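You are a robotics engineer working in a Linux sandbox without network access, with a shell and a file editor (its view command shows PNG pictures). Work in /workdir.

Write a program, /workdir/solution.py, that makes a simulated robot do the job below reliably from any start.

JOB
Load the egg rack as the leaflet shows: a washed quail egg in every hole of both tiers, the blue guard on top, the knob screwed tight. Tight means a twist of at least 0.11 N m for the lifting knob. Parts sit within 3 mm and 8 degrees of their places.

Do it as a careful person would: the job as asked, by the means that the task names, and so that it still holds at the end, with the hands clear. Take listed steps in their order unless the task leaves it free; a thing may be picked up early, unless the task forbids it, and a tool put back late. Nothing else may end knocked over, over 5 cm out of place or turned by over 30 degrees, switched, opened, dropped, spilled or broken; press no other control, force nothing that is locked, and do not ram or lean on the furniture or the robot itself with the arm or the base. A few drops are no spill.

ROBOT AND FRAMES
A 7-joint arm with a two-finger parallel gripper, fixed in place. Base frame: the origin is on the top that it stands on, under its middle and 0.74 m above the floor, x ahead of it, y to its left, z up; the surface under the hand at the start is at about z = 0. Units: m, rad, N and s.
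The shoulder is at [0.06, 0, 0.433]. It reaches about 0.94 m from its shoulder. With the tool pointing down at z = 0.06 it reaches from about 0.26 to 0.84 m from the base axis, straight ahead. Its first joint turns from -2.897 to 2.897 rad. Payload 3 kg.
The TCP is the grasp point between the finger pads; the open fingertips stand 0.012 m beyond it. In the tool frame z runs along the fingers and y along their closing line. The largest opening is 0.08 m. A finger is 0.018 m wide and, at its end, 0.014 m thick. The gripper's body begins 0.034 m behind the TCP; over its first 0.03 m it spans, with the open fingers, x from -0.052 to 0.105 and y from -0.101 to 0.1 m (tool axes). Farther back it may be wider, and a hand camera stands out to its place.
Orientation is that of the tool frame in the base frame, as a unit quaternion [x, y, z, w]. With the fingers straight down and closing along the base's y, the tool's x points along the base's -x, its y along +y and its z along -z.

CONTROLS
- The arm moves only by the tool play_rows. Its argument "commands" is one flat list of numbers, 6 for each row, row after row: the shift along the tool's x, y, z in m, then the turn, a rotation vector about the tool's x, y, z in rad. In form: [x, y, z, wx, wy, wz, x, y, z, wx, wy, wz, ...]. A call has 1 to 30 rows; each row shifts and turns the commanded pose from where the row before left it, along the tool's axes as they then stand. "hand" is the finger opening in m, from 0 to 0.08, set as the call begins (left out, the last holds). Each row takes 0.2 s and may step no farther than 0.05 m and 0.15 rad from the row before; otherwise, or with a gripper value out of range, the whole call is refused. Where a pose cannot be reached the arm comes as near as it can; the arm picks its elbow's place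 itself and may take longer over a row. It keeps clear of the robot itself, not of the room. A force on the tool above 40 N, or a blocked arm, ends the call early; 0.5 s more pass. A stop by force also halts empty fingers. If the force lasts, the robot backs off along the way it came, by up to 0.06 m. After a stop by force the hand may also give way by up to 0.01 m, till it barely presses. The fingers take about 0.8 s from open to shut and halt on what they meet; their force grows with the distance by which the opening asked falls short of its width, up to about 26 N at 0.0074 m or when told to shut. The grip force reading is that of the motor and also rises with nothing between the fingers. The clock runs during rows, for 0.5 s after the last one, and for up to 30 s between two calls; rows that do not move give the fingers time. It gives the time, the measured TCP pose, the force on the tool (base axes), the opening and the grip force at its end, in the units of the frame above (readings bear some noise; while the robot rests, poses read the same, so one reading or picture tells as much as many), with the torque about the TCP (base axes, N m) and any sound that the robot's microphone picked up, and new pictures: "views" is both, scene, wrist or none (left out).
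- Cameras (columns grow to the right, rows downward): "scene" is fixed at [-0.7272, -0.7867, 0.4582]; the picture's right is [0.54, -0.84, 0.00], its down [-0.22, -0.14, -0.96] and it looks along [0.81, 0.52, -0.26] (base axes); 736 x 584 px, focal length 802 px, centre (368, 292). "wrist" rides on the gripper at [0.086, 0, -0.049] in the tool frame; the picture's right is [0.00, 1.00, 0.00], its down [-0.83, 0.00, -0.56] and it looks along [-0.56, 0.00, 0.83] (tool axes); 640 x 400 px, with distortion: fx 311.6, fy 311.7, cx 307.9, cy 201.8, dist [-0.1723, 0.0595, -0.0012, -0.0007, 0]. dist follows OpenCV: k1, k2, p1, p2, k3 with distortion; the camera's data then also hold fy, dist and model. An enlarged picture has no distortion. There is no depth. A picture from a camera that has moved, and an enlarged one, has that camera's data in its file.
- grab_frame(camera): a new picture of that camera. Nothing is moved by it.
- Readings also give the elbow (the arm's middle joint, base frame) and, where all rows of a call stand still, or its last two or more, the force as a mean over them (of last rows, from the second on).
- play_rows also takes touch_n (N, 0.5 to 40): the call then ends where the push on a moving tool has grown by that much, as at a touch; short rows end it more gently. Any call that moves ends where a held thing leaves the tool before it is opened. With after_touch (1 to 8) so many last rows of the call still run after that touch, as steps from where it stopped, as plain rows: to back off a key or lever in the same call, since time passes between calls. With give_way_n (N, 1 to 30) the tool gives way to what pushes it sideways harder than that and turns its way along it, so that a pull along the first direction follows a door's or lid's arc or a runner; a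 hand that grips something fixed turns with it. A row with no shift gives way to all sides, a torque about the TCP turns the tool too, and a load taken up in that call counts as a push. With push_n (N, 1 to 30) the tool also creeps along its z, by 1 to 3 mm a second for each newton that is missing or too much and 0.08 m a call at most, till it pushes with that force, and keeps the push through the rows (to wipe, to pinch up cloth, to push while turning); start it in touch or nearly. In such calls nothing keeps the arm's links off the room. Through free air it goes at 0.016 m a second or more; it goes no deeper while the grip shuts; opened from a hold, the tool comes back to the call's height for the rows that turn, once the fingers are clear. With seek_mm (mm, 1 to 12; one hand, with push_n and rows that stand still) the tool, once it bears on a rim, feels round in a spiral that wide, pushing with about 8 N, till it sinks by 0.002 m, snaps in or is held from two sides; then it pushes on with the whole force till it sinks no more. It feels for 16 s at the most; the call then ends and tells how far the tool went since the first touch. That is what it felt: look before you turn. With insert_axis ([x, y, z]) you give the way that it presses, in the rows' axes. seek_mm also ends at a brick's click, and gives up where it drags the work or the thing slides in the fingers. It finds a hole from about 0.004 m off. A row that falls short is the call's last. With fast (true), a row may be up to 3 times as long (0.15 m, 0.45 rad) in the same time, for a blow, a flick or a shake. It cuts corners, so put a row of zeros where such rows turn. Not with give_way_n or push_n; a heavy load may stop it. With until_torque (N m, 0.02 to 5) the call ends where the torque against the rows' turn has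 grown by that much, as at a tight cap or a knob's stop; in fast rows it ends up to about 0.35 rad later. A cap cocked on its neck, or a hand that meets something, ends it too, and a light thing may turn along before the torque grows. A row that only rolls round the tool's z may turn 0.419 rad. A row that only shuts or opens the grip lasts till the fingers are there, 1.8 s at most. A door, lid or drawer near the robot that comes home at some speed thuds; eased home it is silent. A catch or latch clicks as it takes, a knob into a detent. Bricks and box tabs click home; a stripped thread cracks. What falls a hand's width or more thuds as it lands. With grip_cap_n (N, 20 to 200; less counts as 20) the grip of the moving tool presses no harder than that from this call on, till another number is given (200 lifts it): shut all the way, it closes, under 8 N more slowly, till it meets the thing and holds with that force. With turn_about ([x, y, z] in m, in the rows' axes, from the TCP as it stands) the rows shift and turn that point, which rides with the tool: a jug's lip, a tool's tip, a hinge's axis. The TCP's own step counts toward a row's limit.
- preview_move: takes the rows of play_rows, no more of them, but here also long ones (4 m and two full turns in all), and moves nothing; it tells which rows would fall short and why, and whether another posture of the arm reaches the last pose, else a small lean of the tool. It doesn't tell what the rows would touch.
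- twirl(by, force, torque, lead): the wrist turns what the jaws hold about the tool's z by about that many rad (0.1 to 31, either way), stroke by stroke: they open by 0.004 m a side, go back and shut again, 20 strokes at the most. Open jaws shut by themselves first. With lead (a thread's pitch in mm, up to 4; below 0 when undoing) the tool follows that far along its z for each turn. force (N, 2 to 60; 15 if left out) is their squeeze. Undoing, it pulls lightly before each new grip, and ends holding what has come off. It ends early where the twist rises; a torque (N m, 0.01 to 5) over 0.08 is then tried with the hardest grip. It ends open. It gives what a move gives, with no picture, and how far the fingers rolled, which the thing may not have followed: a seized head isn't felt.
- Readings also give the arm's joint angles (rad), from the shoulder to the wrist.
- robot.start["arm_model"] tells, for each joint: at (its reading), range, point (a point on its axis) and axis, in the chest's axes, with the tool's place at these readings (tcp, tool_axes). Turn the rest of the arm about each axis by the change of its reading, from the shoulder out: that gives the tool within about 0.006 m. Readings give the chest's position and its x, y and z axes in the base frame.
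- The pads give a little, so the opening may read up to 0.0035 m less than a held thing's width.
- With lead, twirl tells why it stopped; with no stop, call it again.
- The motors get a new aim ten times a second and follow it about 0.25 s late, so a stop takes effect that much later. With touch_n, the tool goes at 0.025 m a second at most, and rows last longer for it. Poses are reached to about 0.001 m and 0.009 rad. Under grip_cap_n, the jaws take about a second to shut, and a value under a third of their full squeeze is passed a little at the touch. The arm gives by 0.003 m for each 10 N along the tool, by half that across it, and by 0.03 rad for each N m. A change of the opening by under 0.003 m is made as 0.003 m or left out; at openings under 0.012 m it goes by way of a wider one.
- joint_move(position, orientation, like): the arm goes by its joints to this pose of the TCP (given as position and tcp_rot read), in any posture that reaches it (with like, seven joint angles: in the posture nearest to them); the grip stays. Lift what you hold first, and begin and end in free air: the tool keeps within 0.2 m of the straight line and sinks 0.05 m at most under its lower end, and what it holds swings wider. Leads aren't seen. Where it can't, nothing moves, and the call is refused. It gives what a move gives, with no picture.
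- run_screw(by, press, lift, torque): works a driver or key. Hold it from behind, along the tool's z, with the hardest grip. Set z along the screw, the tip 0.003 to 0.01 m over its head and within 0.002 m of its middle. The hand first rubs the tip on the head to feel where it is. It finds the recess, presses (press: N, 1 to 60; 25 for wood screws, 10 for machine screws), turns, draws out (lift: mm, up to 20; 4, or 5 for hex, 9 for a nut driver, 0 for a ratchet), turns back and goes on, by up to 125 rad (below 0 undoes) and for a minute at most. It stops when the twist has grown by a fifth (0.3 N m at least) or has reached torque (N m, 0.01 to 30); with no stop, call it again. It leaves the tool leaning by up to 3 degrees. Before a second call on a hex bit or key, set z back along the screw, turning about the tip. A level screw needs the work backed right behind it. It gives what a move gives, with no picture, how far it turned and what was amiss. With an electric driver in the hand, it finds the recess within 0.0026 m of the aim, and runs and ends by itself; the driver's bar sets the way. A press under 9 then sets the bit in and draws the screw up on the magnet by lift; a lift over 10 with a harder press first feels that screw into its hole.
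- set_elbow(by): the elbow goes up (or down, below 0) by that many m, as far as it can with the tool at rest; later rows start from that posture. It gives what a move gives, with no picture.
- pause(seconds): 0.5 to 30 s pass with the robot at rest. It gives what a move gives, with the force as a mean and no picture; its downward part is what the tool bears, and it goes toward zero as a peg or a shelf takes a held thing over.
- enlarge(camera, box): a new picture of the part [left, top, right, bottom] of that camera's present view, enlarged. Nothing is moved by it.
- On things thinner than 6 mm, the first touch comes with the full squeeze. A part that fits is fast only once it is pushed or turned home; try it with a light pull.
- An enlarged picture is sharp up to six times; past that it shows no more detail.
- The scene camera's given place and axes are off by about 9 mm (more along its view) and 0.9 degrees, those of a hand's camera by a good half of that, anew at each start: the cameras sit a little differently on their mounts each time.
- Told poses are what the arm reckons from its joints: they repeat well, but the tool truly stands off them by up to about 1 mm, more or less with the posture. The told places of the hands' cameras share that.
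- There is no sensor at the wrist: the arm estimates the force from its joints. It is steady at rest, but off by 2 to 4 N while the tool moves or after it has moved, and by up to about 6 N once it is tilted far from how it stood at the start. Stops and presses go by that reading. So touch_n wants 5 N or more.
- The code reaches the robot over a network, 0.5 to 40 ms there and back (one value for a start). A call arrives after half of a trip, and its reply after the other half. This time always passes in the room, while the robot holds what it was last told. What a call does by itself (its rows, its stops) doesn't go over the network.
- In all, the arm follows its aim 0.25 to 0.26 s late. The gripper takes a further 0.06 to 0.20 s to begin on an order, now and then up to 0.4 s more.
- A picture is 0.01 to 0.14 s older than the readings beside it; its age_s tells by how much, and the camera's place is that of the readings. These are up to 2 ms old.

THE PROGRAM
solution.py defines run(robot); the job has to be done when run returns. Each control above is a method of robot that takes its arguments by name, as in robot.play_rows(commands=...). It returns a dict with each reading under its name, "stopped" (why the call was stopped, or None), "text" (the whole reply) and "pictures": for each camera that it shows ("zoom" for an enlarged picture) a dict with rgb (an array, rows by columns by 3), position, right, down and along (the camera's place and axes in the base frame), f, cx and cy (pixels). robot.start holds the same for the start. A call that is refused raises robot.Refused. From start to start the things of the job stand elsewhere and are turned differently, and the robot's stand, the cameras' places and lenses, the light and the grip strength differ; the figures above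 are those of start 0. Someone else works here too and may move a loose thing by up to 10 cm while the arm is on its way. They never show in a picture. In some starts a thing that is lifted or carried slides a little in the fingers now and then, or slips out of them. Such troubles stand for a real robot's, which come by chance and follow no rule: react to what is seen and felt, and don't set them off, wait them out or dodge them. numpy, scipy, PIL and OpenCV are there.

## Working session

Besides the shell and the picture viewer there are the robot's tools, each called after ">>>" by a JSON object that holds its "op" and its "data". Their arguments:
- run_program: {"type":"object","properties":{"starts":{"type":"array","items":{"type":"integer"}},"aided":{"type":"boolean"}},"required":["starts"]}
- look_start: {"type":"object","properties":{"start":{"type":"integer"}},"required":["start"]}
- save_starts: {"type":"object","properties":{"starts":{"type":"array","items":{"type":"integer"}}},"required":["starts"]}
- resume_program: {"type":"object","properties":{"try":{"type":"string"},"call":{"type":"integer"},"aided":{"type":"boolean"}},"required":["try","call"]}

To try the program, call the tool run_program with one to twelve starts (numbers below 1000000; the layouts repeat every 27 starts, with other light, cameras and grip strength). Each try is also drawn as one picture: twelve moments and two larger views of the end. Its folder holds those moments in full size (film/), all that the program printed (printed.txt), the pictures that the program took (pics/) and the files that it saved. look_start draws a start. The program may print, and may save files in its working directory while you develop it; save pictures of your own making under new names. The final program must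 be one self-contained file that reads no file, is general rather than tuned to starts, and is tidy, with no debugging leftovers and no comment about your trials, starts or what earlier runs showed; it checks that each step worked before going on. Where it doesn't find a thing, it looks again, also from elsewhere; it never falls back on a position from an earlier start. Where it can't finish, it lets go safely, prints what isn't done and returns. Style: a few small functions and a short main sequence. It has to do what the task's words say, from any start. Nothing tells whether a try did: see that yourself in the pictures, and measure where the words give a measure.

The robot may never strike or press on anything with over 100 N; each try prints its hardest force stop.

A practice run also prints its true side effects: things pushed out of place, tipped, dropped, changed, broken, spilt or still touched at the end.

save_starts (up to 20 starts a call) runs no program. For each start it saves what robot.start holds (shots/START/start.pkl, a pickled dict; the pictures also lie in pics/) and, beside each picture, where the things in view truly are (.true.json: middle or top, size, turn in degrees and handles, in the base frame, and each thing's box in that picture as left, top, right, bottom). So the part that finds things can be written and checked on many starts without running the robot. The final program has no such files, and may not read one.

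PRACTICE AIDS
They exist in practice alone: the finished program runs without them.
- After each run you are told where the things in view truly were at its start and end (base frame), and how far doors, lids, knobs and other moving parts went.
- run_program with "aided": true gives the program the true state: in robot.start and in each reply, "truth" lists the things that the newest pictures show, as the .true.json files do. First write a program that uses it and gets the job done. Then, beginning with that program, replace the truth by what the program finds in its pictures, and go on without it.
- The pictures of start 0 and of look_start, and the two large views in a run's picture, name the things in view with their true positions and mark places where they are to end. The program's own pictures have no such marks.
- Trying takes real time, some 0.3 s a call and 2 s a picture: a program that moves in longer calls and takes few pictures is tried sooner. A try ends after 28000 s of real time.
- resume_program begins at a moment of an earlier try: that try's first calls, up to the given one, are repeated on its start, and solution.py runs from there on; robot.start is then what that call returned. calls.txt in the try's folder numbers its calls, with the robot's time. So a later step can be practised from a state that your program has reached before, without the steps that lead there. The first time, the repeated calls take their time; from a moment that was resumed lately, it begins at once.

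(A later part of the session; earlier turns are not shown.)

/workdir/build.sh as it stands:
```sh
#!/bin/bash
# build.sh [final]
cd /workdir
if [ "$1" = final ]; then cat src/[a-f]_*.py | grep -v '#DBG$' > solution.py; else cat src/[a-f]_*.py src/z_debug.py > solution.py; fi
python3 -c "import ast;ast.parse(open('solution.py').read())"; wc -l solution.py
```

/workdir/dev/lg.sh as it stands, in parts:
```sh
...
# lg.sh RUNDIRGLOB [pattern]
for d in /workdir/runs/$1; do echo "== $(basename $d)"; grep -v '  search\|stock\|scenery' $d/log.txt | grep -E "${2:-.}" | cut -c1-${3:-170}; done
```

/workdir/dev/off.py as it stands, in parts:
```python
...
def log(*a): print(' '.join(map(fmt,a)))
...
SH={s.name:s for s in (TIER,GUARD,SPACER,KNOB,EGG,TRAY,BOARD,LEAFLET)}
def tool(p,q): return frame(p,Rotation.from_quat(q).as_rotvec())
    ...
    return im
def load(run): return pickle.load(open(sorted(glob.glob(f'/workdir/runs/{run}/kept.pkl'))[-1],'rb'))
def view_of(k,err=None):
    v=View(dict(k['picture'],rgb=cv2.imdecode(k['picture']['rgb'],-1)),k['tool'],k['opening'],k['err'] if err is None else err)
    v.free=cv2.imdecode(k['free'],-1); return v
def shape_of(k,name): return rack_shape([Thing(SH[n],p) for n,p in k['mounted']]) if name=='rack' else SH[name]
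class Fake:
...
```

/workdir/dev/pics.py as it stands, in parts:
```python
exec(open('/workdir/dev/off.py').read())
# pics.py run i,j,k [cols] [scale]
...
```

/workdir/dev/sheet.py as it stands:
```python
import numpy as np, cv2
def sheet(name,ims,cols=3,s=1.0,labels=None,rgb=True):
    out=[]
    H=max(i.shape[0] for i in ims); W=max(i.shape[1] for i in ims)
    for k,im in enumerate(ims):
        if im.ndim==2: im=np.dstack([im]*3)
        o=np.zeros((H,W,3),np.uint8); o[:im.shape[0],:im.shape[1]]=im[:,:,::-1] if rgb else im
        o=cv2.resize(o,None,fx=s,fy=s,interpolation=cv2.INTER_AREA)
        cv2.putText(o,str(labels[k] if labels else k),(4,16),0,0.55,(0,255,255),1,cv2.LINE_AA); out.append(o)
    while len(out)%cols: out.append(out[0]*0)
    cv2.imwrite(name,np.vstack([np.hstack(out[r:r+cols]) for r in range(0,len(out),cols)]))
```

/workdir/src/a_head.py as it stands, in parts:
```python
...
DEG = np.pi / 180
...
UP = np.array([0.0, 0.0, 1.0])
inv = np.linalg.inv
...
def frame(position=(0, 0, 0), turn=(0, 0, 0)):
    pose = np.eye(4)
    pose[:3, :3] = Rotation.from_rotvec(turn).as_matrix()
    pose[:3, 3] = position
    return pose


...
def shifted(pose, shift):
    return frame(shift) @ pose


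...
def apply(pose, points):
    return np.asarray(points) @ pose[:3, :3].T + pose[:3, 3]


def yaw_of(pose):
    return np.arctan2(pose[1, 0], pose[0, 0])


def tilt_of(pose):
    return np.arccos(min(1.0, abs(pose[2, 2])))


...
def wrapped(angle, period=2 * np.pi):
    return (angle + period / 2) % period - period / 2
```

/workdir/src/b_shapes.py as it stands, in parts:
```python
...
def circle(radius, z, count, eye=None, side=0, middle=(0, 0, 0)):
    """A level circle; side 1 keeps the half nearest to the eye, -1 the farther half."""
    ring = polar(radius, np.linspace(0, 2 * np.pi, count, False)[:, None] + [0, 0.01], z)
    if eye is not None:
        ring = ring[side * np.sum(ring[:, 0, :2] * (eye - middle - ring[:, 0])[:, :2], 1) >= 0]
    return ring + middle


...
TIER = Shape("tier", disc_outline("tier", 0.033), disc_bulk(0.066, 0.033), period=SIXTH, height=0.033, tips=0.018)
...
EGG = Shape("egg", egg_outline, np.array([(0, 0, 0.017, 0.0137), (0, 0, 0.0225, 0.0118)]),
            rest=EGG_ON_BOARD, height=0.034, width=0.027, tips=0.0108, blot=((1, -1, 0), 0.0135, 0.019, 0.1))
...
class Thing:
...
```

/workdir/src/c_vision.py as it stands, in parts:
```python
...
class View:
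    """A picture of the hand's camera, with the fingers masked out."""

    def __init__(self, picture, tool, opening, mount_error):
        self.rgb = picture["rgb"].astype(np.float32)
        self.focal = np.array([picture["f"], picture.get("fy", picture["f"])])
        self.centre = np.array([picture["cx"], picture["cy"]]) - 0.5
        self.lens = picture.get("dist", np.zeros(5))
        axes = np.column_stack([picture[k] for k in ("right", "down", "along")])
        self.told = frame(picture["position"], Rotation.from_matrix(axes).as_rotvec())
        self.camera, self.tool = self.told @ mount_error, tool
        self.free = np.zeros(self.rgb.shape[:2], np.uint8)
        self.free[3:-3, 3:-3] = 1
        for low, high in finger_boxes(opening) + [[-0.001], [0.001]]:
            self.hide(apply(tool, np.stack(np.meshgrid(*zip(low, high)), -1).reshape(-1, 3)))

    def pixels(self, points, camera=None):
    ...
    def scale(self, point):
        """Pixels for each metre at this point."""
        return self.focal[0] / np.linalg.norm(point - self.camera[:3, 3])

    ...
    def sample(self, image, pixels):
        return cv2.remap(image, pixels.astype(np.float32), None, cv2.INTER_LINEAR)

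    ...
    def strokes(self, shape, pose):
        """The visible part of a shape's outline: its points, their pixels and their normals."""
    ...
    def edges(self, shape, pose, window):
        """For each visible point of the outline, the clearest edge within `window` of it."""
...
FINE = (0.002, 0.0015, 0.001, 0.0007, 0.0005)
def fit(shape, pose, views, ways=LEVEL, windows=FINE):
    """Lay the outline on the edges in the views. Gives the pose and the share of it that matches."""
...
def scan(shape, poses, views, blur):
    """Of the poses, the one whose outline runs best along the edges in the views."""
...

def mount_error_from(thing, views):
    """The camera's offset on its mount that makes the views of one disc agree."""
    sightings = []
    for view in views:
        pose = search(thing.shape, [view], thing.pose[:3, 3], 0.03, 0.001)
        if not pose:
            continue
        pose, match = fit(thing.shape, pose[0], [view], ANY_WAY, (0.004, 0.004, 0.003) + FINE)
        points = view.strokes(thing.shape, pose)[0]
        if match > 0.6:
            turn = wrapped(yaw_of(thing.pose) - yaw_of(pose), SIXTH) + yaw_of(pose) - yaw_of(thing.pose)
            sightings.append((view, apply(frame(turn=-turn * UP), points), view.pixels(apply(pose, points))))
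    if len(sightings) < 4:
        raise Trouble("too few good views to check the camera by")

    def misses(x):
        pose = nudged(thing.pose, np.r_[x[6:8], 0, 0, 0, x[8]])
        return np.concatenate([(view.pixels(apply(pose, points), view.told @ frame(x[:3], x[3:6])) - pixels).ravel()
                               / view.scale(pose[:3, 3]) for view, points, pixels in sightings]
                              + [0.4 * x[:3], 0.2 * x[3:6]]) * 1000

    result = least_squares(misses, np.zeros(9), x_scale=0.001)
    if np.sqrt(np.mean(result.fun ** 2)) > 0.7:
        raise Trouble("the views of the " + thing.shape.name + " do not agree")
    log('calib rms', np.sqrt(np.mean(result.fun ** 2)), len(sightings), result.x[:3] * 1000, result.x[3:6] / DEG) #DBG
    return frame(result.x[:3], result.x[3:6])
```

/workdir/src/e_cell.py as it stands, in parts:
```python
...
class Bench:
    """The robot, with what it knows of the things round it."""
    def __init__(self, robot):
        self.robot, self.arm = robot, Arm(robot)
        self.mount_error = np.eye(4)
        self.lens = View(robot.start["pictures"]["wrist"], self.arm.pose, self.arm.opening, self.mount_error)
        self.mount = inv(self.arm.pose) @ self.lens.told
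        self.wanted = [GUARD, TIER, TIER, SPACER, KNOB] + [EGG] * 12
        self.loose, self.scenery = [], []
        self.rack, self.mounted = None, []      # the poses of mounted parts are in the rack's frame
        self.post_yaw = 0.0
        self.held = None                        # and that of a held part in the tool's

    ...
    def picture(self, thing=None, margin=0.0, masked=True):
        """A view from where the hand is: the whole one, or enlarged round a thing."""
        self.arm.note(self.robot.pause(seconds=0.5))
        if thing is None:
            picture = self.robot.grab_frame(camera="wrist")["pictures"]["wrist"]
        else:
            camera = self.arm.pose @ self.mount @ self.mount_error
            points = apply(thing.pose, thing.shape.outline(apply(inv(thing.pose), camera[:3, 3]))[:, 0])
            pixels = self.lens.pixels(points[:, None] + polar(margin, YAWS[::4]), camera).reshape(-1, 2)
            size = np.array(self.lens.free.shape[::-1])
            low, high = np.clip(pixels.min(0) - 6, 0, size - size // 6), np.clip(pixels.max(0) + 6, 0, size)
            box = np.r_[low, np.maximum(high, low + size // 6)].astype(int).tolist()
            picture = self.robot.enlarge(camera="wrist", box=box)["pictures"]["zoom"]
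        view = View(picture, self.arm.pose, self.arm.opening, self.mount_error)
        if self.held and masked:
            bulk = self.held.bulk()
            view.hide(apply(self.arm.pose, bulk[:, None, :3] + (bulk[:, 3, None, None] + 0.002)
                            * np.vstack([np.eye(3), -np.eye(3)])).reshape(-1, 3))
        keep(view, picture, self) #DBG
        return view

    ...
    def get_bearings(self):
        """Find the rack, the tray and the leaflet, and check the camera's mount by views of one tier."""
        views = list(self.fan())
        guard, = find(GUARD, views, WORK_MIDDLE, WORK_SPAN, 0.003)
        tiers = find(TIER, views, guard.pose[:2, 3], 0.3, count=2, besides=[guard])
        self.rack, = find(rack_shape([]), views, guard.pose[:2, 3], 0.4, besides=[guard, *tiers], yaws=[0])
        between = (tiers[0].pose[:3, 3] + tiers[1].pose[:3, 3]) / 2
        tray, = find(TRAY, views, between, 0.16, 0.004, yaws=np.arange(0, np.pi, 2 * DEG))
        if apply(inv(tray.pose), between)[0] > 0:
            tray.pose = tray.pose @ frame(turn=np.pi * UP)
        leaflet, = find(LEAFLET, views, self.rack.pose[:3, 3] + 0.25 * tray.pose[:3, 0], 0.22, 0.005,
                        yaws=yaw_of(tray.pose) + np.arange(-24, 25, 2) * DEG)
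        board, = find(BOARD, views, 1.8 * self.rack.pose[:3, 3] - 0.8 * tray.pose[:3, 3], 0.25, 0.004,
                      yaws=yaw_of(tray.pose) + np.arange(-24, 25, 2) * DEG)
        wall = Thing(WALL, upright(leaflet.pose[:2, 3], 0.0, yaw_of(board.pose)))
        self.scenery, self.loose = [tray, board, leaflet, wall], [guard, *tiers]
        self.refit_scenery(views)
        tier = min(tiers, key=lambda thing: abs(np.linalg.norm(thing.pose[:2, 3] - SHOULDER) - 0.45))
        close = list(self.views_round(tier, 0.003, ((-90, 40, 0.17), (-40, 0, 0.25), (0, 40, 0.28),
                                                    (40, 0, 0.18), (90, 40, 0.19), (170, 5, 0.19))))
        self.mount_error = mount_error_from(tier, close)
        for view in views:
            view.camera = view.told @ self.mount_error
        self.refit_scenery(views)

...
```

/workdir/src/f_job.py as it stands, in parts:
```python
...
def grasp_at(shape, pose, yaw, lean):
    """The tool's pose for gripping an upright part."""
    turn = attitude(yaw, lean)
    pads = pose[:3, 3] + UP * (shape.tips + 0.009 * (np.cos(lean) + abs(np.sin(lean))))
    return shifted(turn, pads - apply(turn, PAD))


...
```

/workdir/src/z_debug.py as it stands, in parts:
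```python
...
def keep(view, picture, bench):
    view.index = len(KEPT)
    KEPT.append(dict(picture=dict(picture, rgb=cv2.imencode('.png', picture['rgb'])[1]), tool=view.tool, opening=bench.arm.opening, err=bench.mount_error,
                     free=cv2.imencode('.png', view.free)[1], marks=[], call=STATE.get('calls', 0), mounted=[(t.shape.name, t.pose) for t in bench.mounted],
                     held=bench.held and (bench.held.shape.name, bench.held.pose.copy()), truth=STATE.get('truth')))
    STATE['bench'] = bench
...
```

```bash
cd /workdir && cat > dev/sum.py <<'E'
exec(open('/workdir/dev/off.py').read())
import os,re
# sum.py RUNGLOB : one line for each part
for d in sorted(glob.glob('/workdir/runs/'+sys.argv[1])):
    print('==',os.path.basename(d)); out=''
    for l in open(d+'/log.txt'):
        l=l.rstrip(); w=l[4:].split()
        if 'Traceback' in l: break
        if not w or w[0] in ('search','stock','scenery','at','NOTE') and not (w[0]=='NOTE' and 'touch' not in l): continue
        if w[0]=='grasp' and len(w)>4:
            print(out); out='%s %s c%s/%s l%s'%(l[:3],w[1],w[2],w[3],l.split('lean ')[1].split('.')[0])
        elif w[0]=='sight': out+=' |%s m%s d%s'%(w[1][:2],l.split('match ')[1][:4],l.split('moved ')[1].split()[0][:-1])
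        elif w[0]=='gripped': out+=' w'+w[1][:-1]
        elif w[0]=='held':
            sh=np.array(re.findall(r'\[(.*?)\]',l)[0].split(),float); tu=np.array(re.findall(r'\[(.*?)\]',l)[1].split(),float)
            out+=' |h%s%s m%s p%s'%(str(sh.round(1).tolist()).replace(' ',''),' t%.1f'%np.linalg.norm(tu) if np.linalg.norm(tu)>0.01 else '',l.split('match ')[1][:4],w[-1])
        elif w[0]=='place': out+=' q5 %s'%w[6]
        elif w[0]=='lowered': out+=' |z%s%s'%(w[3][:-2],'T' if w[-1]=='True' else '')
        else: out+='\n    '+l[:230]+'\n'
    print(out)
E
python3 dev/sum.py '009*'
cat > dev/tilt.py <<'E'
exec(open('/workdir/dev/off.py').read())
import os
for d in sorted(glob.glob('/workdir/runs/'+sys.argv[1])):
    K=pickle.load(open(d+'/kept.pkl','rb'))['kept']; seen={}
    for i,k in enumerate(K):
        T=k['truth'] or []
        if isinstance(T,dict): T=T['things']
        foot=[t for t in T if 'foot' in t['name']]
        if foot: F=np.array(foot[0]['centre'][:2])
        for t in T:
            if 'quail' in t['name'] and 'F' in globals() and np.linalg.norm(t['centre'][:2]-F)<0.06 and t['centre'][2]<0.095:
                a=np.degrees(np.arctan2(*(t['centre'][:2]-F)[::-1]))
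                key=[q for q in seen if q[0]==(t['centre'][2]>0.06) and abs(wrapped(q[1]-a,360))<20] or [(t['centre'][2]>0.06,round(a))]
                seen.setdefault(key[0],[]).append(t['tilt'])
    print(os.path.basename(d),' '.join('%s%s'%('U' if q[0] else 'L',sorted(set(v),key=v.index)) for q,v in seen.items()))
E
python3 dev/tilt.py '009*'
```

```text
== 009_start20

     36 calib rms 0.10 6 [3.30 -2.03 1.63] [-0.20 0.14 0.25]

     56 post (311.8 127.6 0.0 y20.5 t0.0) 0.71 pic 13,14,15

 56 tier c1.75/1.48 l45 |ti m1.00 d0.9 w20.0 |h[-0.3,-0.7,0.3] t0.1 m0.93 p17 q5 0.06 |ra m0.69 d0.6 |h[1.0,-0.3,0.4] t0.1 m0.97 p19 |z-0.0
 81 egg c2.13/1.84 l30 |eg m0.81 d1.4 w25.2 |h[-0.0,1.3,-0.0] m0.56 p21 q5 0.02 |ra m0.80 d0.3 |h[0.0,-2.2,0.0] m0.68 p23 |z-0.5
102 egg c2.33/2.15 l20 |eg m0.84 d2.2 w25.2 |h[0.2,1.6,0.4] m0.76 p25 q5 -2.50 |ra m0.84 d0.6 |h[-0.4,-0.2,-0.6] m0.64 p27 |z-0.4
124 egg c3.26/3.02 l20 |eg m0.77 d0.2 w25.2 |h[-0.4,-0.9,-0.6] m0.68 p29 q5 -2.33 |ra m0.83 d0.2 |h[0.2,2.2,0.3] m0.71 p31 |z0.0
153 egg c2.17/2.01 l30 |eg m0.77 d0.9 w25.6 |h[-0.2,0.5,-0.4] m0.65 p33 q5 0.69 |ra m0.79 d0.3 |h[-1.1,-1.6,-1.7] m0.71 p35 |z-0.1
179 egg c2.11/1.92 l30 |eg m0.98 d0.5 w25.2 |h[-0.2,-0.6,-0.3] m0.64 p37 q5 0.10 |ra m0.83 d0.2 |h[-0.1,-0.3,-0.2] m0.60 p39 |z-0.2
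204 egg c2.50/2.36 l20 |eg m0.84 d0.3 w25.2 |h[-0.3,-1.3,-0.6] m0.63 p41 q5 0.25 |ra m0.80 d0.0 |h[-0.0,0.3,-0.1] m0.64 p43 |z0.1
227 spacer c2.77/1.40 l45 |sp m0.45 d2.0 w21.6 |h[0.4,1.0,0.8] m0.61 p45 q5 -0.03 |ra m0.76 d0.3 |h[-0.0,-1.6,-0.0] m0.67 p47 |z0.8T
252 tier c0.98/0.68 l45 |ti m0.99 d1.7 w20.0 |h[0.5,-1.1,-0.2] t0.0 m0.97 p49 q5 0.06 |ra m0.74 d0.1 |h[0.2,0.4,0.5] t0.1 m0.97 p51 |z-0.2T
279 egg c1.54/1.37 l10 |eg m0.80 d2.8 w25.6 |h[0.4,0.2,0.7] m0.71 p53 q5 -0.37 |ra m0.78 d0.1 |h[-0.4,0.2,-0.7] m0.68 p55 |z-0.3
300 egg c1.64/1.54 l10 |eg m0.81 d1.9 w25.2 |h[-0.1,1.6,-0.2] m0.61 p57 q5 -2.30 |ra m0.85 d0.5 |h[-0.2,-0.2,-0.4] m0.66 p59 |z-0.0
322 egg c1.99/1.56 l10 |eg m0.77 d1.4 w25.2 |h[0.3,-0.9,0.5] m0.59 p61 q5 2.59
    338 REFUSED joint_move it found no way there; nothing moved
 |ra m0.83 d0.0 |h[-0.8,2.3,-1.4] m0.60 p63 |z0.8
351 egg c2.05/1.60 l10 |eg m0.77 d1.4 w25.6 |h[0.4,-0.5,0.6] m0.51 p65 q5 -2.03
    367 REFUSED joint_move it found no way there; nothing moved
 |ra m0.82 d0.8 |h[-1.5,0.6,-2.4] m0.56 p67 |z0.4
380 egg c1.94/1.47 l10 |eg m0.64 d1.5 w25.2 |h[-0.0,-0.2,-0.0] m0.46 p69 q5 0.48 |ra m0.76 d0.5 |h[-1.0,-0.9,-1.6] m0.75 p71 |z0.5T
404 egg c2.26/1.82 l10 |eg m0.72 d1.5 w25.6 |h[-0.1,-0.1,-0.1] m0.71 p73 q5 0.06 |ra m0.68 d0.2 |h[-0.2,-1.1,-0.4] m0.57 p75 |z0.2
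427 guard c1.64/1.44 l0 |gu m0.99 d0.2 w22.4 |h[0.1,-1.0,0.6] t0.2 m0.95 p77 q5 1.34 |ra m0.66 d0.4
    443 TROUBLE there is no clear way for the arm
 q5 1.34 |ra m0.63 d0.0
    449 TROUBLE there is no clear way for the arm
 q5 1.34 |ra m0.64 d0.0
    455 TROUBLE there is no clear way for the arm

== 009_start3

     36 calib rms 0.18 6 [-1.33 2.50 -1.73] [0.05 -0.05 -0.06]

     51 post (463.5 277.8 0.0 y31.3 t0.0) 0.66 pic 13,14,15

 51 tier c1.74/1.45 l45 |ti m0.99 d0.4 w20.2 |h[-0.3,0.8,0.1] t0.3 m0.97 p17 q5 0.03 |ra m0.70 d0.5 |h[2.7,-0.1,-2.8] t2.8 m0.54 p19 |z3.6T
     72 TROUBLE the tier does not go down
 q5 0.06 |ra m0.70 d0.2 |h[-0.6,-0.4,0.7] t0.7 m0.67 p22 |z2.7T
 87 egg c2.07/1.82 l30 |eg m0.81 d1.2 w25.4 |h[-0.3,0.1,-0.4] m0.49 p24 q5 -0.01 |ra m0.87 d0.4 |h[0.2,-1.7,0.4] m0.80 p26 |z-1.0
112 egg c2.24/2.01 l20 |eg m0.86 d0.5 w25.4 |h[-0.6,-1.5,-0.9] m0.74 p28 q5 -0.73 |ra m0.84 d0.3 |h[1.1,0.8,1.7] m0.71 p30 |z-0.4
137 egg c2.26/2.09 l20 |eg m0.91 d0.8 w25.4 |h[-0.5,-1.4,-0.7] m0.63 p32 q5 -0.03 |ra m0.81 d0.2 |h[1.1,2.1,1.7] m0.56 p34 |z-0.7
160 egg c2.34/2.05 l20 |eg m0.91 d1.7 w25.0 |h[-0.2,-1.3,-0.3] m0.62 p36 q5 0.52 |ra m0.82 d0.6 |h[0.1,1.6,0.2] m0.65 p38 |z-0.2
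185 egg c2.29/1.91 l30 |eg m0.83 d4.2 w25.2 |h[-0.5,-1.2,-0.7] m0.60 p40 q5 0.08 |ra m0.75 d0.3 |h[-0.0,0.3,-0.0] m0.47 p42 |z0.2
210 egg c2.77/2.37 l20 |eg m0.94 d4.9 w25.6 |h[-0.1,-0.6,-0.2] m0.60 p44 q5 0.15 |ra m0.75 d0.2 |h[-1.0,-0.3,-1.5] m0.66 p46 |z1.1
235 spacer c2.44/1.41 l45 |sp m0.49 d1.3 w21.4 |h[0.4,1.3,0.5] m0.60 p48 q5 0.04 |ra m0.79 d0.2 |h[-0.3,-2.5,-0.4] m0.50 p50 |z0.0
256 tier c0.97/0.68 l45 |ti m0.99 d0.9 w20.2 |h[-0.1,-0.7,0.8] t0.1 m0.93 p52 q5 0.03
    267 REFUSED joint_move it found no way there; nothing moved
 |ra m0.80 d0.3 |h[-1.6,-0.7,-1.2] t0.1 m0.93 p54 |z-0.3
281 egg c1.80/1.34 l10 |eg m0.72 d3.4 w25.6 |h[0.1,-0.6,0.2] m0.55 p56 q5 -0.23 |ra m0.84 d0.2 |h[-0.6,-0.6,-0.9] m0.63 p58 |z0.3
304 egg c1.68/1.50 l20 |eg m0.88 d5.8 w25.2 |h[-0.4,-1.0,-0.6] m0.72 p60 q5 0.21 |ra m0.80 d0.5 |h[1.3,1.3,1.9] m0.71 p62 |z0.3
327 egg c1.88/1.43 l10 |eg m0.58 d3.0 w25.6 |h[0.7,-0.2,1.1] m0.63 p64 q5 -0.07 |ra m0.78 d0.1 |h[-0.3,1.3,-0.4] m0.48 p66 |z0.4
348 egg c1.74/1.51 l10 |eg m0.70 d5.1 w25.6 |h[0.0,-1.0,0.0] m0.70 p68 q5 0.60 |ra m0.62 d0.5 |h[-0.6,2.0,-0.9] m0.66 p70 |z1.0
373 egg c1.94/1.63 l30 |eg m0.80 d6.3 w25.6 |h[-0.4,-1.1,-0.6] m0.85 p72 q5 0.33 |ra m0.69 d0.8 |h[-0.9,0.7,-1.4] m0.73 p74 |z-0.2
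398 egg c3.66/2.26 l30 |eg m0.72 d6.4 w25.2 |h[-0.4,-1.4,-0.6] m0.69 p76 q5 0.18 |ra m0.66 d0.7 |h[0.1,0.8,0.1] m0.67 p78 |z0.0
423 guard c0.69/0.58 l0 |gu m0.99 d1.1 w20.0 |h[-0.1,-1.1,0.1] t0.1 m0.95 p80 q5 0.00 |ra m0.72 d0.6 |h[-0.6,-0.2,0.0] t0.2 m0.95 p82 |z0.0T
    444 grasp knob none

    444 TROUBLE there is no clear way to take the knob

    454 grasp knob none

    454 TROUBLE there is no clear way to take the knob

    464 grasp knob none

    464 TROUBLE there is no clear way to take the knob

009_start20 L[2] L[3] L[2] L[5, 6] L[2] L[1] U[1] U[2] U[3] U[1] U[2] U[2]
009_start3 L[1] L[0] L[2] L[0, 2] L[4, 3] L[3] U[3, 2] U[1, 2] U[3] U[4] U[10] U[1]
```

```bash
cd /workdir && cat > dev/hand.py <<'E'
exec(open('/workdir/dev/off.py').read())
# hand.py run i,j,k [cols] [half size mm]: in-hand pictures, laid on one plane through the pads
K=load(sys.argv[1])['kept']; ims=[]; idx=[int(i) for i in sys.argv[2].split(',')]
H=float(sys.argv[4])/1e3 if len(sys.argv)>4 else 0.024
for i in idx:
    k=K[i]; v=view_of(k); T=k['tool']
    t=np.linspace(-H,H,300); a,b=np.meshgrid(t,t); up=np.array([0.517,0,0.856])
    P=np.array([0,0,0.005])+a[...,None]*[0,1,0]-b[...,None]*up
    im=v.sample(v.rgb,v.pixels(apply(T,P))).clip(0,255).astype(np.uint8); im=(255*(im/255)**0.7).astype(np.uint8)
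    im[150,::3]=(0,255,255); im[::3,150]=(0,255,255); ims.append(im)
    m=inv(T)@v.told; print(i,m[:3,3]*1000,Rotation.from_matrix(m[:3,:3]).as_rotvec()/DEG,k['picture'].get('age_s'),'tool y axis z %.2f'%T[2,1])
sheet('/workdir/v/a.png',ims,int(sys.argv[3]),1,idx)
E
python3 dev/hand.py 009_start3 24,26,32,34,60,62,72,74,48,50 5
```

```text
24 [ 84.92   0.1  -49.35] [-26.78 -26.79  87.01] 0.093 tool y axis z -0.00
26 [ 85.5   -1.6  -48.89] [-26.87 -26.84  87.  ] 0.102 tool y axis z -0.00
32 [ 85.03  -1.24 -48.95] [-26.73 -26.76  87.08] 0.088 tool y axis z -0.00
34 [ 86.8    0.73 -48.31] [-26.7  -26.8   87.07] 0.088 tool y axis z -0.00
60 [ 84.86  -0.7  -49.1 ] [-26.88 -26.87  87.06] 0.09 tool y axis z 0.00
62 [ 87.03   0.27 -48.04] [-26.83 -26.87  87.06] 0.103 tool y axis z -0.00
72 [ 86.51  -0.84 -48.44] [-26.8  -26.89  87.06] 0.1 tool y axis z 0.00
74 [ 84.79  -0.21 -49.39] [-26.97 -26.81  87.1 ] 0.086 tool y axis z 0.00
48 [ 85.16   1.45 -49.12] [-26.77 -26.79  87.09] 0.091 tool y axis z -0.00
50 [ 85.43  -1.12 -49.65] [-26.82 -26.89  86.92] 0.087 tool y axis z 0.01
```

View /workdir/v/a.png

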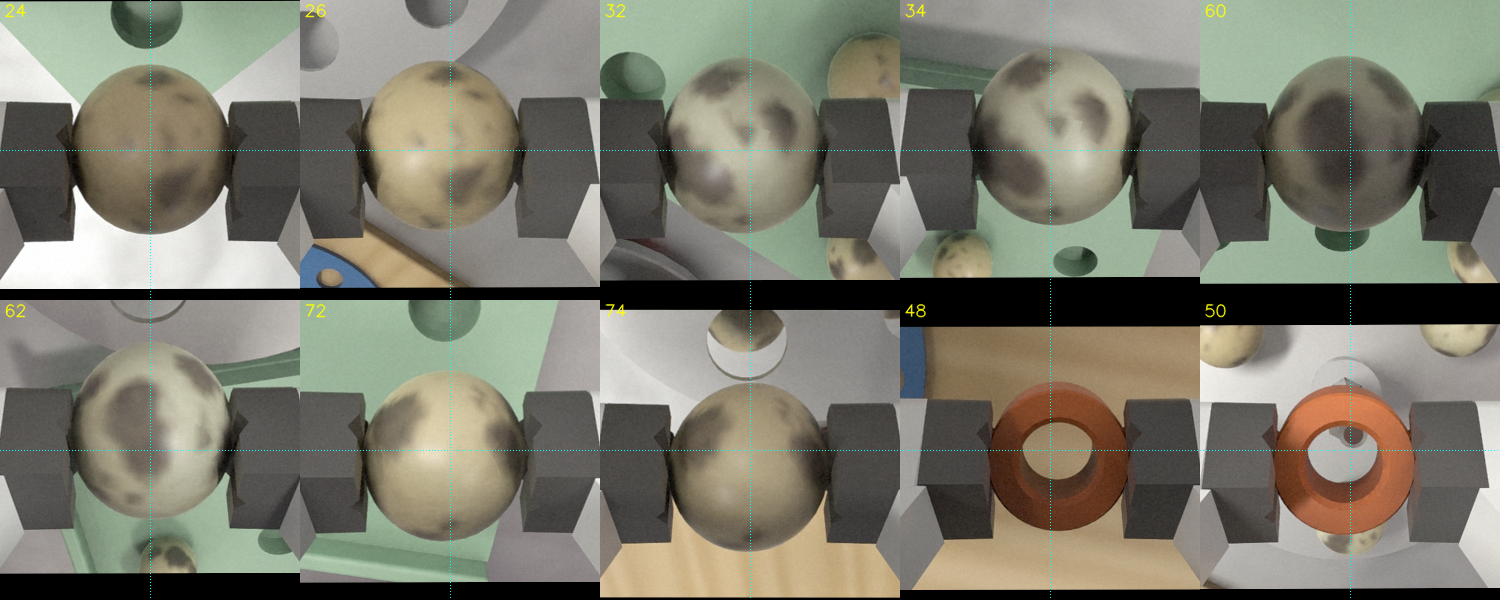

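```bash
cd /workdir && cat > /tmp/t8.py <<'E'
exec(open('/workdir/dev/off.py').read())
for run in ('009_start3','009_start20','007*'):
    D=load(run); K=D['kept']
    A=[];B=[]
    for k in K:
        T=k['tool']; A.append(np.c_[T[:3,:3],np.eye(3)]); B.append(np.array(k['picture']['position'])-T[:3,3])
    A=np.vstack(A);B=np.concatenate(B)
    x=np.linalg.lstsq(A,B,rcond=None)[0]; r=(B-A@x).reshape(-1,3)
    print(run,x*1000,'rms',r.std(0)*1000,'max',abs(r).max(0)*1000)
    s=D['start']; T=tool(s['position'],s['tcp_rot']); print(' start',apply(inv(T),s['pictures']['wrist']['position'])*1000,s['position'],s['chest position'],s['arm_model']['tcp'])
    # vision against truth
    E=[]
    for k in K:
        if k['truth'] and k['marks'] and not (k['held'] and k['marks'][0][0]==k['held'][0]) and len(k['marks'])==1:
            n,p=k['marks'][0]; T=k['truth']; T=T['things'] if isinstance(T,dict) else T
            c=np.array([t['centre'][:2] for t in T]); d=p[:2,3]-c; d=d[np.linalg.norm(d,axis=1).argmin()]
            if np.linalg.norm(d)<0.005: E.append(d*1000)
    if E: print(' vision - truth',np.mean(E,0),np.std(E,0))
E
python3 /tmp/t8.py
```

```text
009_start3 [ 85.98  -0.02 -48.91   1.21  -0.57  -0.29] rms [0.18 0.17 0.14] max [0.43 0.42 0.41]
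 start [ 84.6   -0.87 -48.53] [0.4826, -0.0435, 0.2669] [0.0001, 0.0, 0.4329] [0.4827, -0.0436, -0.166]
 vision - truth [ 0.54 -0.22] [0.3  0.54]
009_start20 [ 85.9    0.03 -48.79  -0.24  -1.06  -0.11] rms [0.15 0.14 0.17] max [0.55 0.41 0.4 ]
 start [ 86.    -0.83 -48.6 ] [0.5488, 0.1087, 0.253] [0.0, -0.0001, 0.433] [0.549, 0.1085, -0.1799]
 vision - truth [-0.45 -1.07] [0.4  0.37]
007* [ 86.05  -0.01 -48.97  -1.2    0.44  -0.36] rms [0.18 0.18 0.15] max [0.44 0.42 0.36]
 start [ 87.7   0.5 -48.7] [0.5516, 0.0608, 0.2553] [0.0, 0.0002, 0.433] [0.5515, 0.0605, -0.1777]
```

```bash
cd /workdir && cat > /tmp/t9.py <<'E'
exec(open('/workdir/dev/off.py').read())
_log=log
for run in ('009_start3','009_start20'):
    D=load(run); K=D['kept']; s=D['start']; b=Bench(Fake(s))
    tier=[p for n,p in K[11]['marks'] if n=='tier']
    for mode in ('told','tool'):
        def vw(k,err):
            v=view_of(k,err)
            if mode=='tool': v.told=k['tool']@b.mount
            v.camera=v.told@err; return v
        V=[vw(k,np.eye(4)) for k in K[5:11]]
        t=min(tier,key=lambda p:np.linalg.norm(V[0].pixels(p[:3,3])-[320,200]))
        log=lambda *a:_log(*a) if 'calib' in a[0] else None
        err=mount_error_from(Thing(TIER,t),V)
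        H=[];R=[]
        for k in K[16:]:
            if len(k['marks'])!=1: continue
            n,p=k['marks'][0]; v=vw(k,err)
            if n=='rack':
                sh=shape_of(k,n); q,m=fit(sh,p,[v]); R.append(np.r_[q[:2,3]*1000,yaw_of(q)/DEG])
            elif n=='egg' and k['held']:
                T=k['tool']; ray=apply(p,0.017*UP)-v.camera[:3,3]; ac=np.cross(ray,T[:3,1])/np.linalg.norm(ray)
                q=scan(EGG,[shifted(p,a*ac+c*T[:3,1]) for a in np.arange(-2,2.1,.4)/1e3 for c in np.arange(-2,2.1,.4)/1e3],[v],0.0002)
                q,m=fit(EGG,q,[v],0.002*np.c_[[ac,T[:3,1]],np.zeros((2,3))],FINE[2:]); c=apply(inv(T)@q,0.017*UP); H.append([c[1]*1000,c@[0.54,0,0.84]*1000])
        H=np.array(H); print(run,mode,'rack',np.mean(R,0),np.std(R,0),'egg y',H[:,0].mean().round(2),H[:,0].std().round(2),'pair diff',(H[::2]-H[1::2]).std(0))
E
python3 /tmp/t9.py
```

```text
calib rms 0.19 6 [-1.33 2.48 -1.73] [0.04 -0.05 -0.05]
009_start3 told rack [463.37 277.95  31.95] [0.2  0.36 1.03] egg y -0.55 0.87 pair diff [1.21 1.47]
calib rms 0.21 6 [-0.22 1.27 -2.63] [0.04 -0.19 0.15]
009_start3 tool rack [462.06 278.45  31.65] [0.33 0.46 1.05] egg y -0.04 0.19 pair diff [0.31 0.54]
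calib rms 0.10 6 [3.27 -2.01 1.65] [-0.19 0.15 0.23]
009_start20 told rack [311.51 127.53  21.34] [0.28 0.24 0.57] egg y 0.0 1.05 pair diff [1.37 0.95]
calib rms 0.12 6 [3.89 -1.87 1.66] [-0.27 0.27 0.20]
009_start20 tool rack [311.77 128.55  21.36] [0.38 0.21 0.62] egg y -0.05 0.61 pair diff [1.07 0.87]
```

```bash
cd /workdir && python3 - <<'E'
p='src/c_vision.py'; s=open(p).read()
s=s.replace("def __init__(self, picture, tool, opening, mount_error):","def __init__(self, picture, tool, opening, mount):")
s=s.replace('''        axes = np.column_stack([picture[k] for k in ("right", "down", "along")])
        self.told = frame(picture["position"], Rotation.from_matrix(axes).as_rotvec())
        self.camera, self.tool = self.told @ mount_error, tool
''','''        self.tool, self.camera = tool, tool @ mount
''')
s=s.replace('''def mount_error_from(thing, views):
    """The camera's offset on its mount that makes the views of one disc agree."""''','''def mount_error_from(thing, views):
    """The offset of the camera on its mount that makes the views of one disc agree."""''')
s=s.replace("view.told @ frame(x[:3], x[3:6])","view.camera @ frame(x[:3], x[3:6])")
open(p,'w').write(s)
p='src/e_cell.py'; s=open(p).read()
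s=s.replace('''        self.mount_error = np.eye(4)
        self.lens = View(robot.start["pictures"]["wrist"], self.arm.pose, self.arm.opening, self.mount_error)
        self.mount = inv(self.arm.pose) @ self.lens.told
''','''        picture = robot.start["pictures"]["wrist"]
        axes = Rotation.from_matrix(np.column_stack([picture[k] for k in ("right", "down", "along")]))
        self.mount = inv(self.arm.pose) @ frame(picture["position"], axes.as_rotvec())      # the camera on the tool
        self.lens = View(picture, self.arm.pose, self.arm.opening, self.mount)
''')
s=s.replace("self.arm.pose @ self.mount @ self.mount_error","self.arm.pose @ self.mount")
s=s.replace("self.arm.opening, self.mount_error)","self.arm.opening, self.mount)")
s=s.replace("self.mount_error = mount_error_from(tier, close)","self.mount = self.mount @ mount_error_from(tier, close)")
s=s.replace("view.camera = view.told @ self.mount_error","view.camera = view.tool @ self.mount")
open(p,'w').write(s)
p='src/z_debug.py'; s=open(p).read()
s=s.replace("err=bench.mount_error","mount=bench.mount")
open(p,'w').write(s)
p='dev/off.py'; s=open(p).read()
s=s.replace("k['err'] if err is None else err)","k['mount'] if err is None else err)")
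open(p,'w').write(s)
p='dev/hand.py'; s=open(p).read()
s=s.replace("; ims.append(im)\n    m=inv(T)@v.told; print(i,m[:3,3]*1000,Rotation.from_matrix(m[:3,:3]).as_rotvec()/DEG,k['picture'].get('age_s'),'tool y axis z %.2f'%T[2,1])","""
    for n,p in k['marks']:
        if k['held'] and n==k['held'][0]:
            Q=apply(inv(T)@p,v.strokes(SH[n],p)[0]); c=apply(inv(T),v.camera[:3,3]); nrm=np.cross(up,[0,1,0]); o=np.array([0,0,0.005])
            Q=c+(Q-c)*(((o-c)@nrm)/((Q-c)@nrm))[:,None]-o
            for x,y in zip(Q[:,1],-Q@up): cv2.circle(im,(int((x+H)/2/H*299*16),int((y+H)/2/H*299*16)),14,(255,0,0),-1,cv2.LINE_AA,4)
    ims.append(im)""")
open(p,'w').write(s)
E
cat > /tmp/t9.py <<'E'
exec(open('/workdir/dev/off.py').read())
for run,e in (('009_start20',[3.89,-1.87,1.66,-0.27,0.27,0.2]),('009_start3',[-0.22,1.27,-2.63,0.04,-0.19,0.15])):
    D=load(run); b=Bench(Fake(D['start'])); e=np.array(e)
    for i,k in enumerate(D['kept']): k['mount']=b.mount@(frame(e[:3]/1e3,e[3:]*DEG) if i>10 else np.eye(4))
    pickle.dump(D,open(f'runs/{run}/kept.pkl','wb'))
E
python3 /tmp/t9.py; python3 dev/hand.py 009_start20 21,23,25,27,29,31,33,35,61,63,65,67,69,71,73 5
```

```text
(no output)
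```

View /workdir/v/a.png

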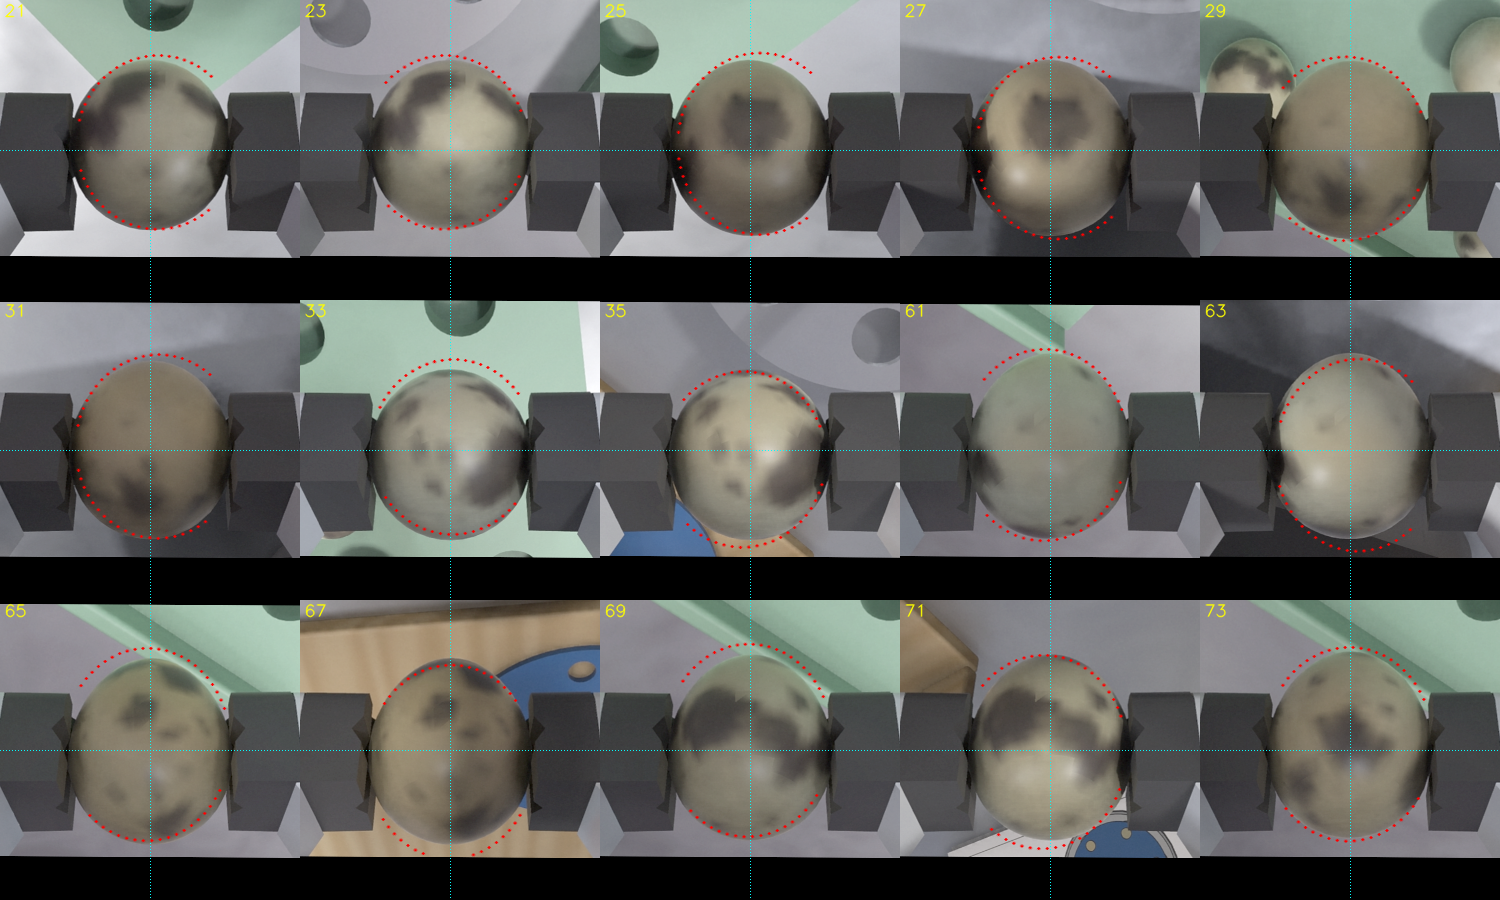

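```bash
cd /workdir && cat > /tmp/t10.py <<'E'
exec(open('/workdir/dev/off.py').read())
S=[]
for run in ('009_start20','009_start3'):
    K=load(run)['kept']
    for i,k in enumerate(K):
        if k['held'] and k['held'][0]=='egg' and k['marks'] and k['marks'][0][0]=='egg' and K[i-1]['marks'][0][0]=='egg':
            v=view_of(k); T=k['tool']; lean=round(tilt_of(T)/DEG/10)*10*DEG
            g=inv(grasp_at(EGG,np.eye(4),0,lean)); p=T@g
            ray=apply(p,0.017*UP)-v.camera[:3,3]; ac=np.cross(ray,T[:3,1])/np.linalg.norm(ray)
            q=scan(EGG,[shifted(p,a*ac) for a in np.arange(-2,2.1,.3)/1e3],[v],0.0004)
            pts,pix,nor,w,reach=v.edges(EGG,q,0.0012)
            S.append((v,q,ac,T[:3,1],pix,nor,w,lean,p))
u=np.cos(np.linspace(0,np.pi,61))[:,None]; ph=np.linspace(0,2*np.pi,72,False)
def surf(a,c,k,e):
    r=a*np.maximum(0,1-abs(u)**e)**(1/e)*(1-k*u)
    return np.stack(np.broadcast_arrays(r*np.cos(ph),r*np.sin(ph),0.017+c*u),-1).reshape(-1,3)
def res(x,free):
    P=np.array([13.5,17,0,2.]); P[free]=x[:len(free)]; pts=surf(P[0]/1e3,P[1]/1e3,P[2],P[3]); out=[]
    for j,(v,q,ac,y,pix,nor,w,lean,p) in enumerate(S):
        px=v.pixels(apply(q,pts)+ac*x[len(free)+2*j]/1e3+y*x[len(free)+2*j+1]/1e3); c=px.mean(0); n=nor*np.sign(np.sum((pix-c)*nor,1))[:,None]
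        out.append(((px@n.T).max(0)-np.sum(pix*n,1))/v.scale(q[:3,3])*1000*w)
    return np.concatenate(out)
for free in ([],[1],[0,1],[2],[3],[0,1,2,3]):
    r=least_squares(res,np.r_[np.array([13.5,17,0,2.])[free],np.zeros(2*len(S))],args=(free,),loss='cauchy',f_scale=0.08,max_nfev=12)
    print(free,r.x[:len(free)],'median %.3f'%np.median(abs(r.fun)),'cost %.2f'%r.cost)
print([(int(round(s[7]/DEG)),round(float((s[1][:3,3]-s[8][:3,3])@s[2]*1000+r.x[4+2*j]),1),round(float(r.x[5+2*j]),1)) for j,s in enumerate(S)])
E
python3 /tmp/t10.py
```

```text
[] [] median 0.241 cost 7.55
[1] [16.13] median 0.136 cost 5.55
[0, 1] [13.44 16.23] median 0.132 cost 5.48
[2] [-0.03] median 0.235 cost 7.40
[3] [1.88] median 0.153 cost 5.85
[0, 1, 2, 3] [13.16 16.53 -0.1   2.03] median 0.092 cost 4.77
[(30, -0.5, -0.0), (20, 0.1, 0.2), (20, 0.8, -0.1), (30, 1.1, 0.0), (30, 0.7, -0.0), (20, -0.8, 0.0), (10, 0.4, 0.2), (10, -0.2, 0.1), (10, -0.2, -0.0), (10, 0.6, 0.1), (10, -0.0, 0.1), (10, -0.0, 0.1), (30, -0.9, -0.1), (20, -0.4, -0.0), (20, -0.8, 0.1), (20, -1.8, -0.1), (30, -1.8, 0.0), (20, 0.7, 0.1), (10, 0.5, 0.3), (20, -1.5, -0.0), (10, -0.1, -0.0), (10, 0.9, -0.1), (30, 1.6, -0.2), (30, -0.3, -0.0)]
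```

```bash
cd /workdir && cat > solution.py <<'E'
import numpy as np, pickle
def run(robot):
    out=[]
    p=robot.start['pictures']['scene']
    print([t['name'] for t in robot.start['truth']][-3:] if isinstance(robot.start['truth'],list) else '')
    for P in ([0.318,0.272,0.03],[0.214,0.272,0.03],[0.342,-0.215,0.025],[0.393,-0.169,0.018],[0.365,-0.07,0.02]):
        d=np.array(P)-p['position']; u=p['cx']+p['f']*(d@p['right'])/(d@p['along']); v=p['cy']+p['f']*(d@p['down'])/(d@p['along'])
        r=robot.enlarge(camera='scene',box=[int(u-45),int(v-35),int(u+45),int(v+35)])
        out.append((P,r['pictures']['zoom']))
    pickle.dump(out,open('z.pkl','wb'))
E
```

```text
(no output)
```

>>> {"op": "run_program", "data": {"starts": [20], "aided": true}}

```text
start 20: the program ran to its end; ended at 0 s after 5 calls; force stops 0; side effects: none; picture: runs/010_start20/film.png
truly, at the start (base frame, m): egg rack foot middle [0.312, 0.129, 0.067], turned -99.0 degrees; egg tier middle [0.227, -0.08, 0.027], turned -85.0 degrees; washed quail egg middle [0.214, 0.428, 0.03], turned -90.0 degrees; washed quail egg middle [0.214, 0.376, 0.03], turned 0.0 degrees; washed quail egg middle [0.214, 0.324, 0.03], turned 90.0 degrees; washed quail egg middle [0.214, 0.272, 0.03], turned 180.0 degrees; washed quail egg middle [0.266, 0.428, 0.03], turned -90.0 degrees; washed quail egg middle [0.266, 0.376, 0.03], turned 0.0 degrees; egg tier middle [0.241, -0.239, 0.027], turned -85.0 degrees; washed quail egg middle [0.266, 0.324, 0.03], turned 90.0 degrees; washed quail egg middle [0.266, 0.272, 0.03], turned 180.0 degrees; washed quail egg middle [0.318, 0.428, 0.03], turned -90.0 degrees; washed quail egg middle [0.318, 0.376, 0.03], turned 0.0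 degrees; washed quail egg middle [0.318, 0.324, 0.03], turned 90.0 degrees; washed quail egg middle [0.318, 0.272, 0.03], turned 180.0 degrees; orange spacer middle [0.393, -0.169, 0.018], turned -86.0 degrees
truly, at the end (base frame, m): egg rack foot middle [0.312, 0.129, 0.067], turned -99.0 degrees; egg tier middle [0.227, -0.08, 0.027], turned -85.0 degrees; washed quail egg middle [0.214, 0.428, 0.03], turned -90.0 degrees; washed quail egg middle [0.214, 0.376, 0.03], turned 0.0 degrees; washed quail egg middle [0.214, 0.324, 0.03], turned 90.0 degrees; washed quail egg middle [0.214, 0.272, 0.03], turned 180.0 degrees; washed quail egg middle [0.266, 0.428, 0.03], turned -90.0 degrees; washed quail egg middle [0.266, 0.376, 0.03], turned 0.0 degrees; egg tier middle [0.241, -0.239, 0.027], turned -85.0 degrees; washed quail egg middle [0.266, 0.324, 0.03], turned 90.0 degrees; washed quail egg middle [0.266, 0.272, 0.03], turned 180.0 degrees; washed quail egg middle [0.318, 0.428, 0.03], turned -90.0 degrees; washed quail egg middle [0.318, 0.376, 0.03], turned 0.0 degrees; washed quail egg middle [0.318, 0.324, 0.03], turned 90.0 degrees; washed quail egg middle [0.318, 0.272, 0.03], turned 180.0 degrees; orange spacer middle [0.393, -0.169, 0.018], turned -86.0 degrees
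['washed quail egg', 'washed quail egg', 'orange spacer']
```

```bash
cd /workdir && ./build.sh; python3 - <<'E'
exec(open('/workdir/dev/off.py').read())
Z=pickle.load(open(sorted(glob.glob('runs/*/z.pkl'))[-1],'rb'))
for P,z in Z: d=np.array(P)-z['position']; print(z['rgb'].shape,z['f']/(d@z['along'])/1000,'elev',np.degrees(np.arcsin(d[2]/np.linalg.norm(d))))
sheet('v/a.png',[cv2.resize(z['rgb'][100:-100,150:-150],None,fx=1.2,fy=1.2,interpolation=cv2.INTER_CUBIC) for P,z in (Z[0],Z[2],Z[3])],3,1)
E
```

```text
1112 solution.py
(584, 736, 3) 4.518243753392026 elev -34.679420724942254
(584, 736, 3) 4.547808371026201 elev -34.98539380529629
(584, 736, 3) 6.703691187049997 elev -54.499354733958434
(584, 736, 3) 6.342149066562575 elev -51.30226477975036
(584, 736, 3) 5.8174075248619825 elev -47.10823736708864
```

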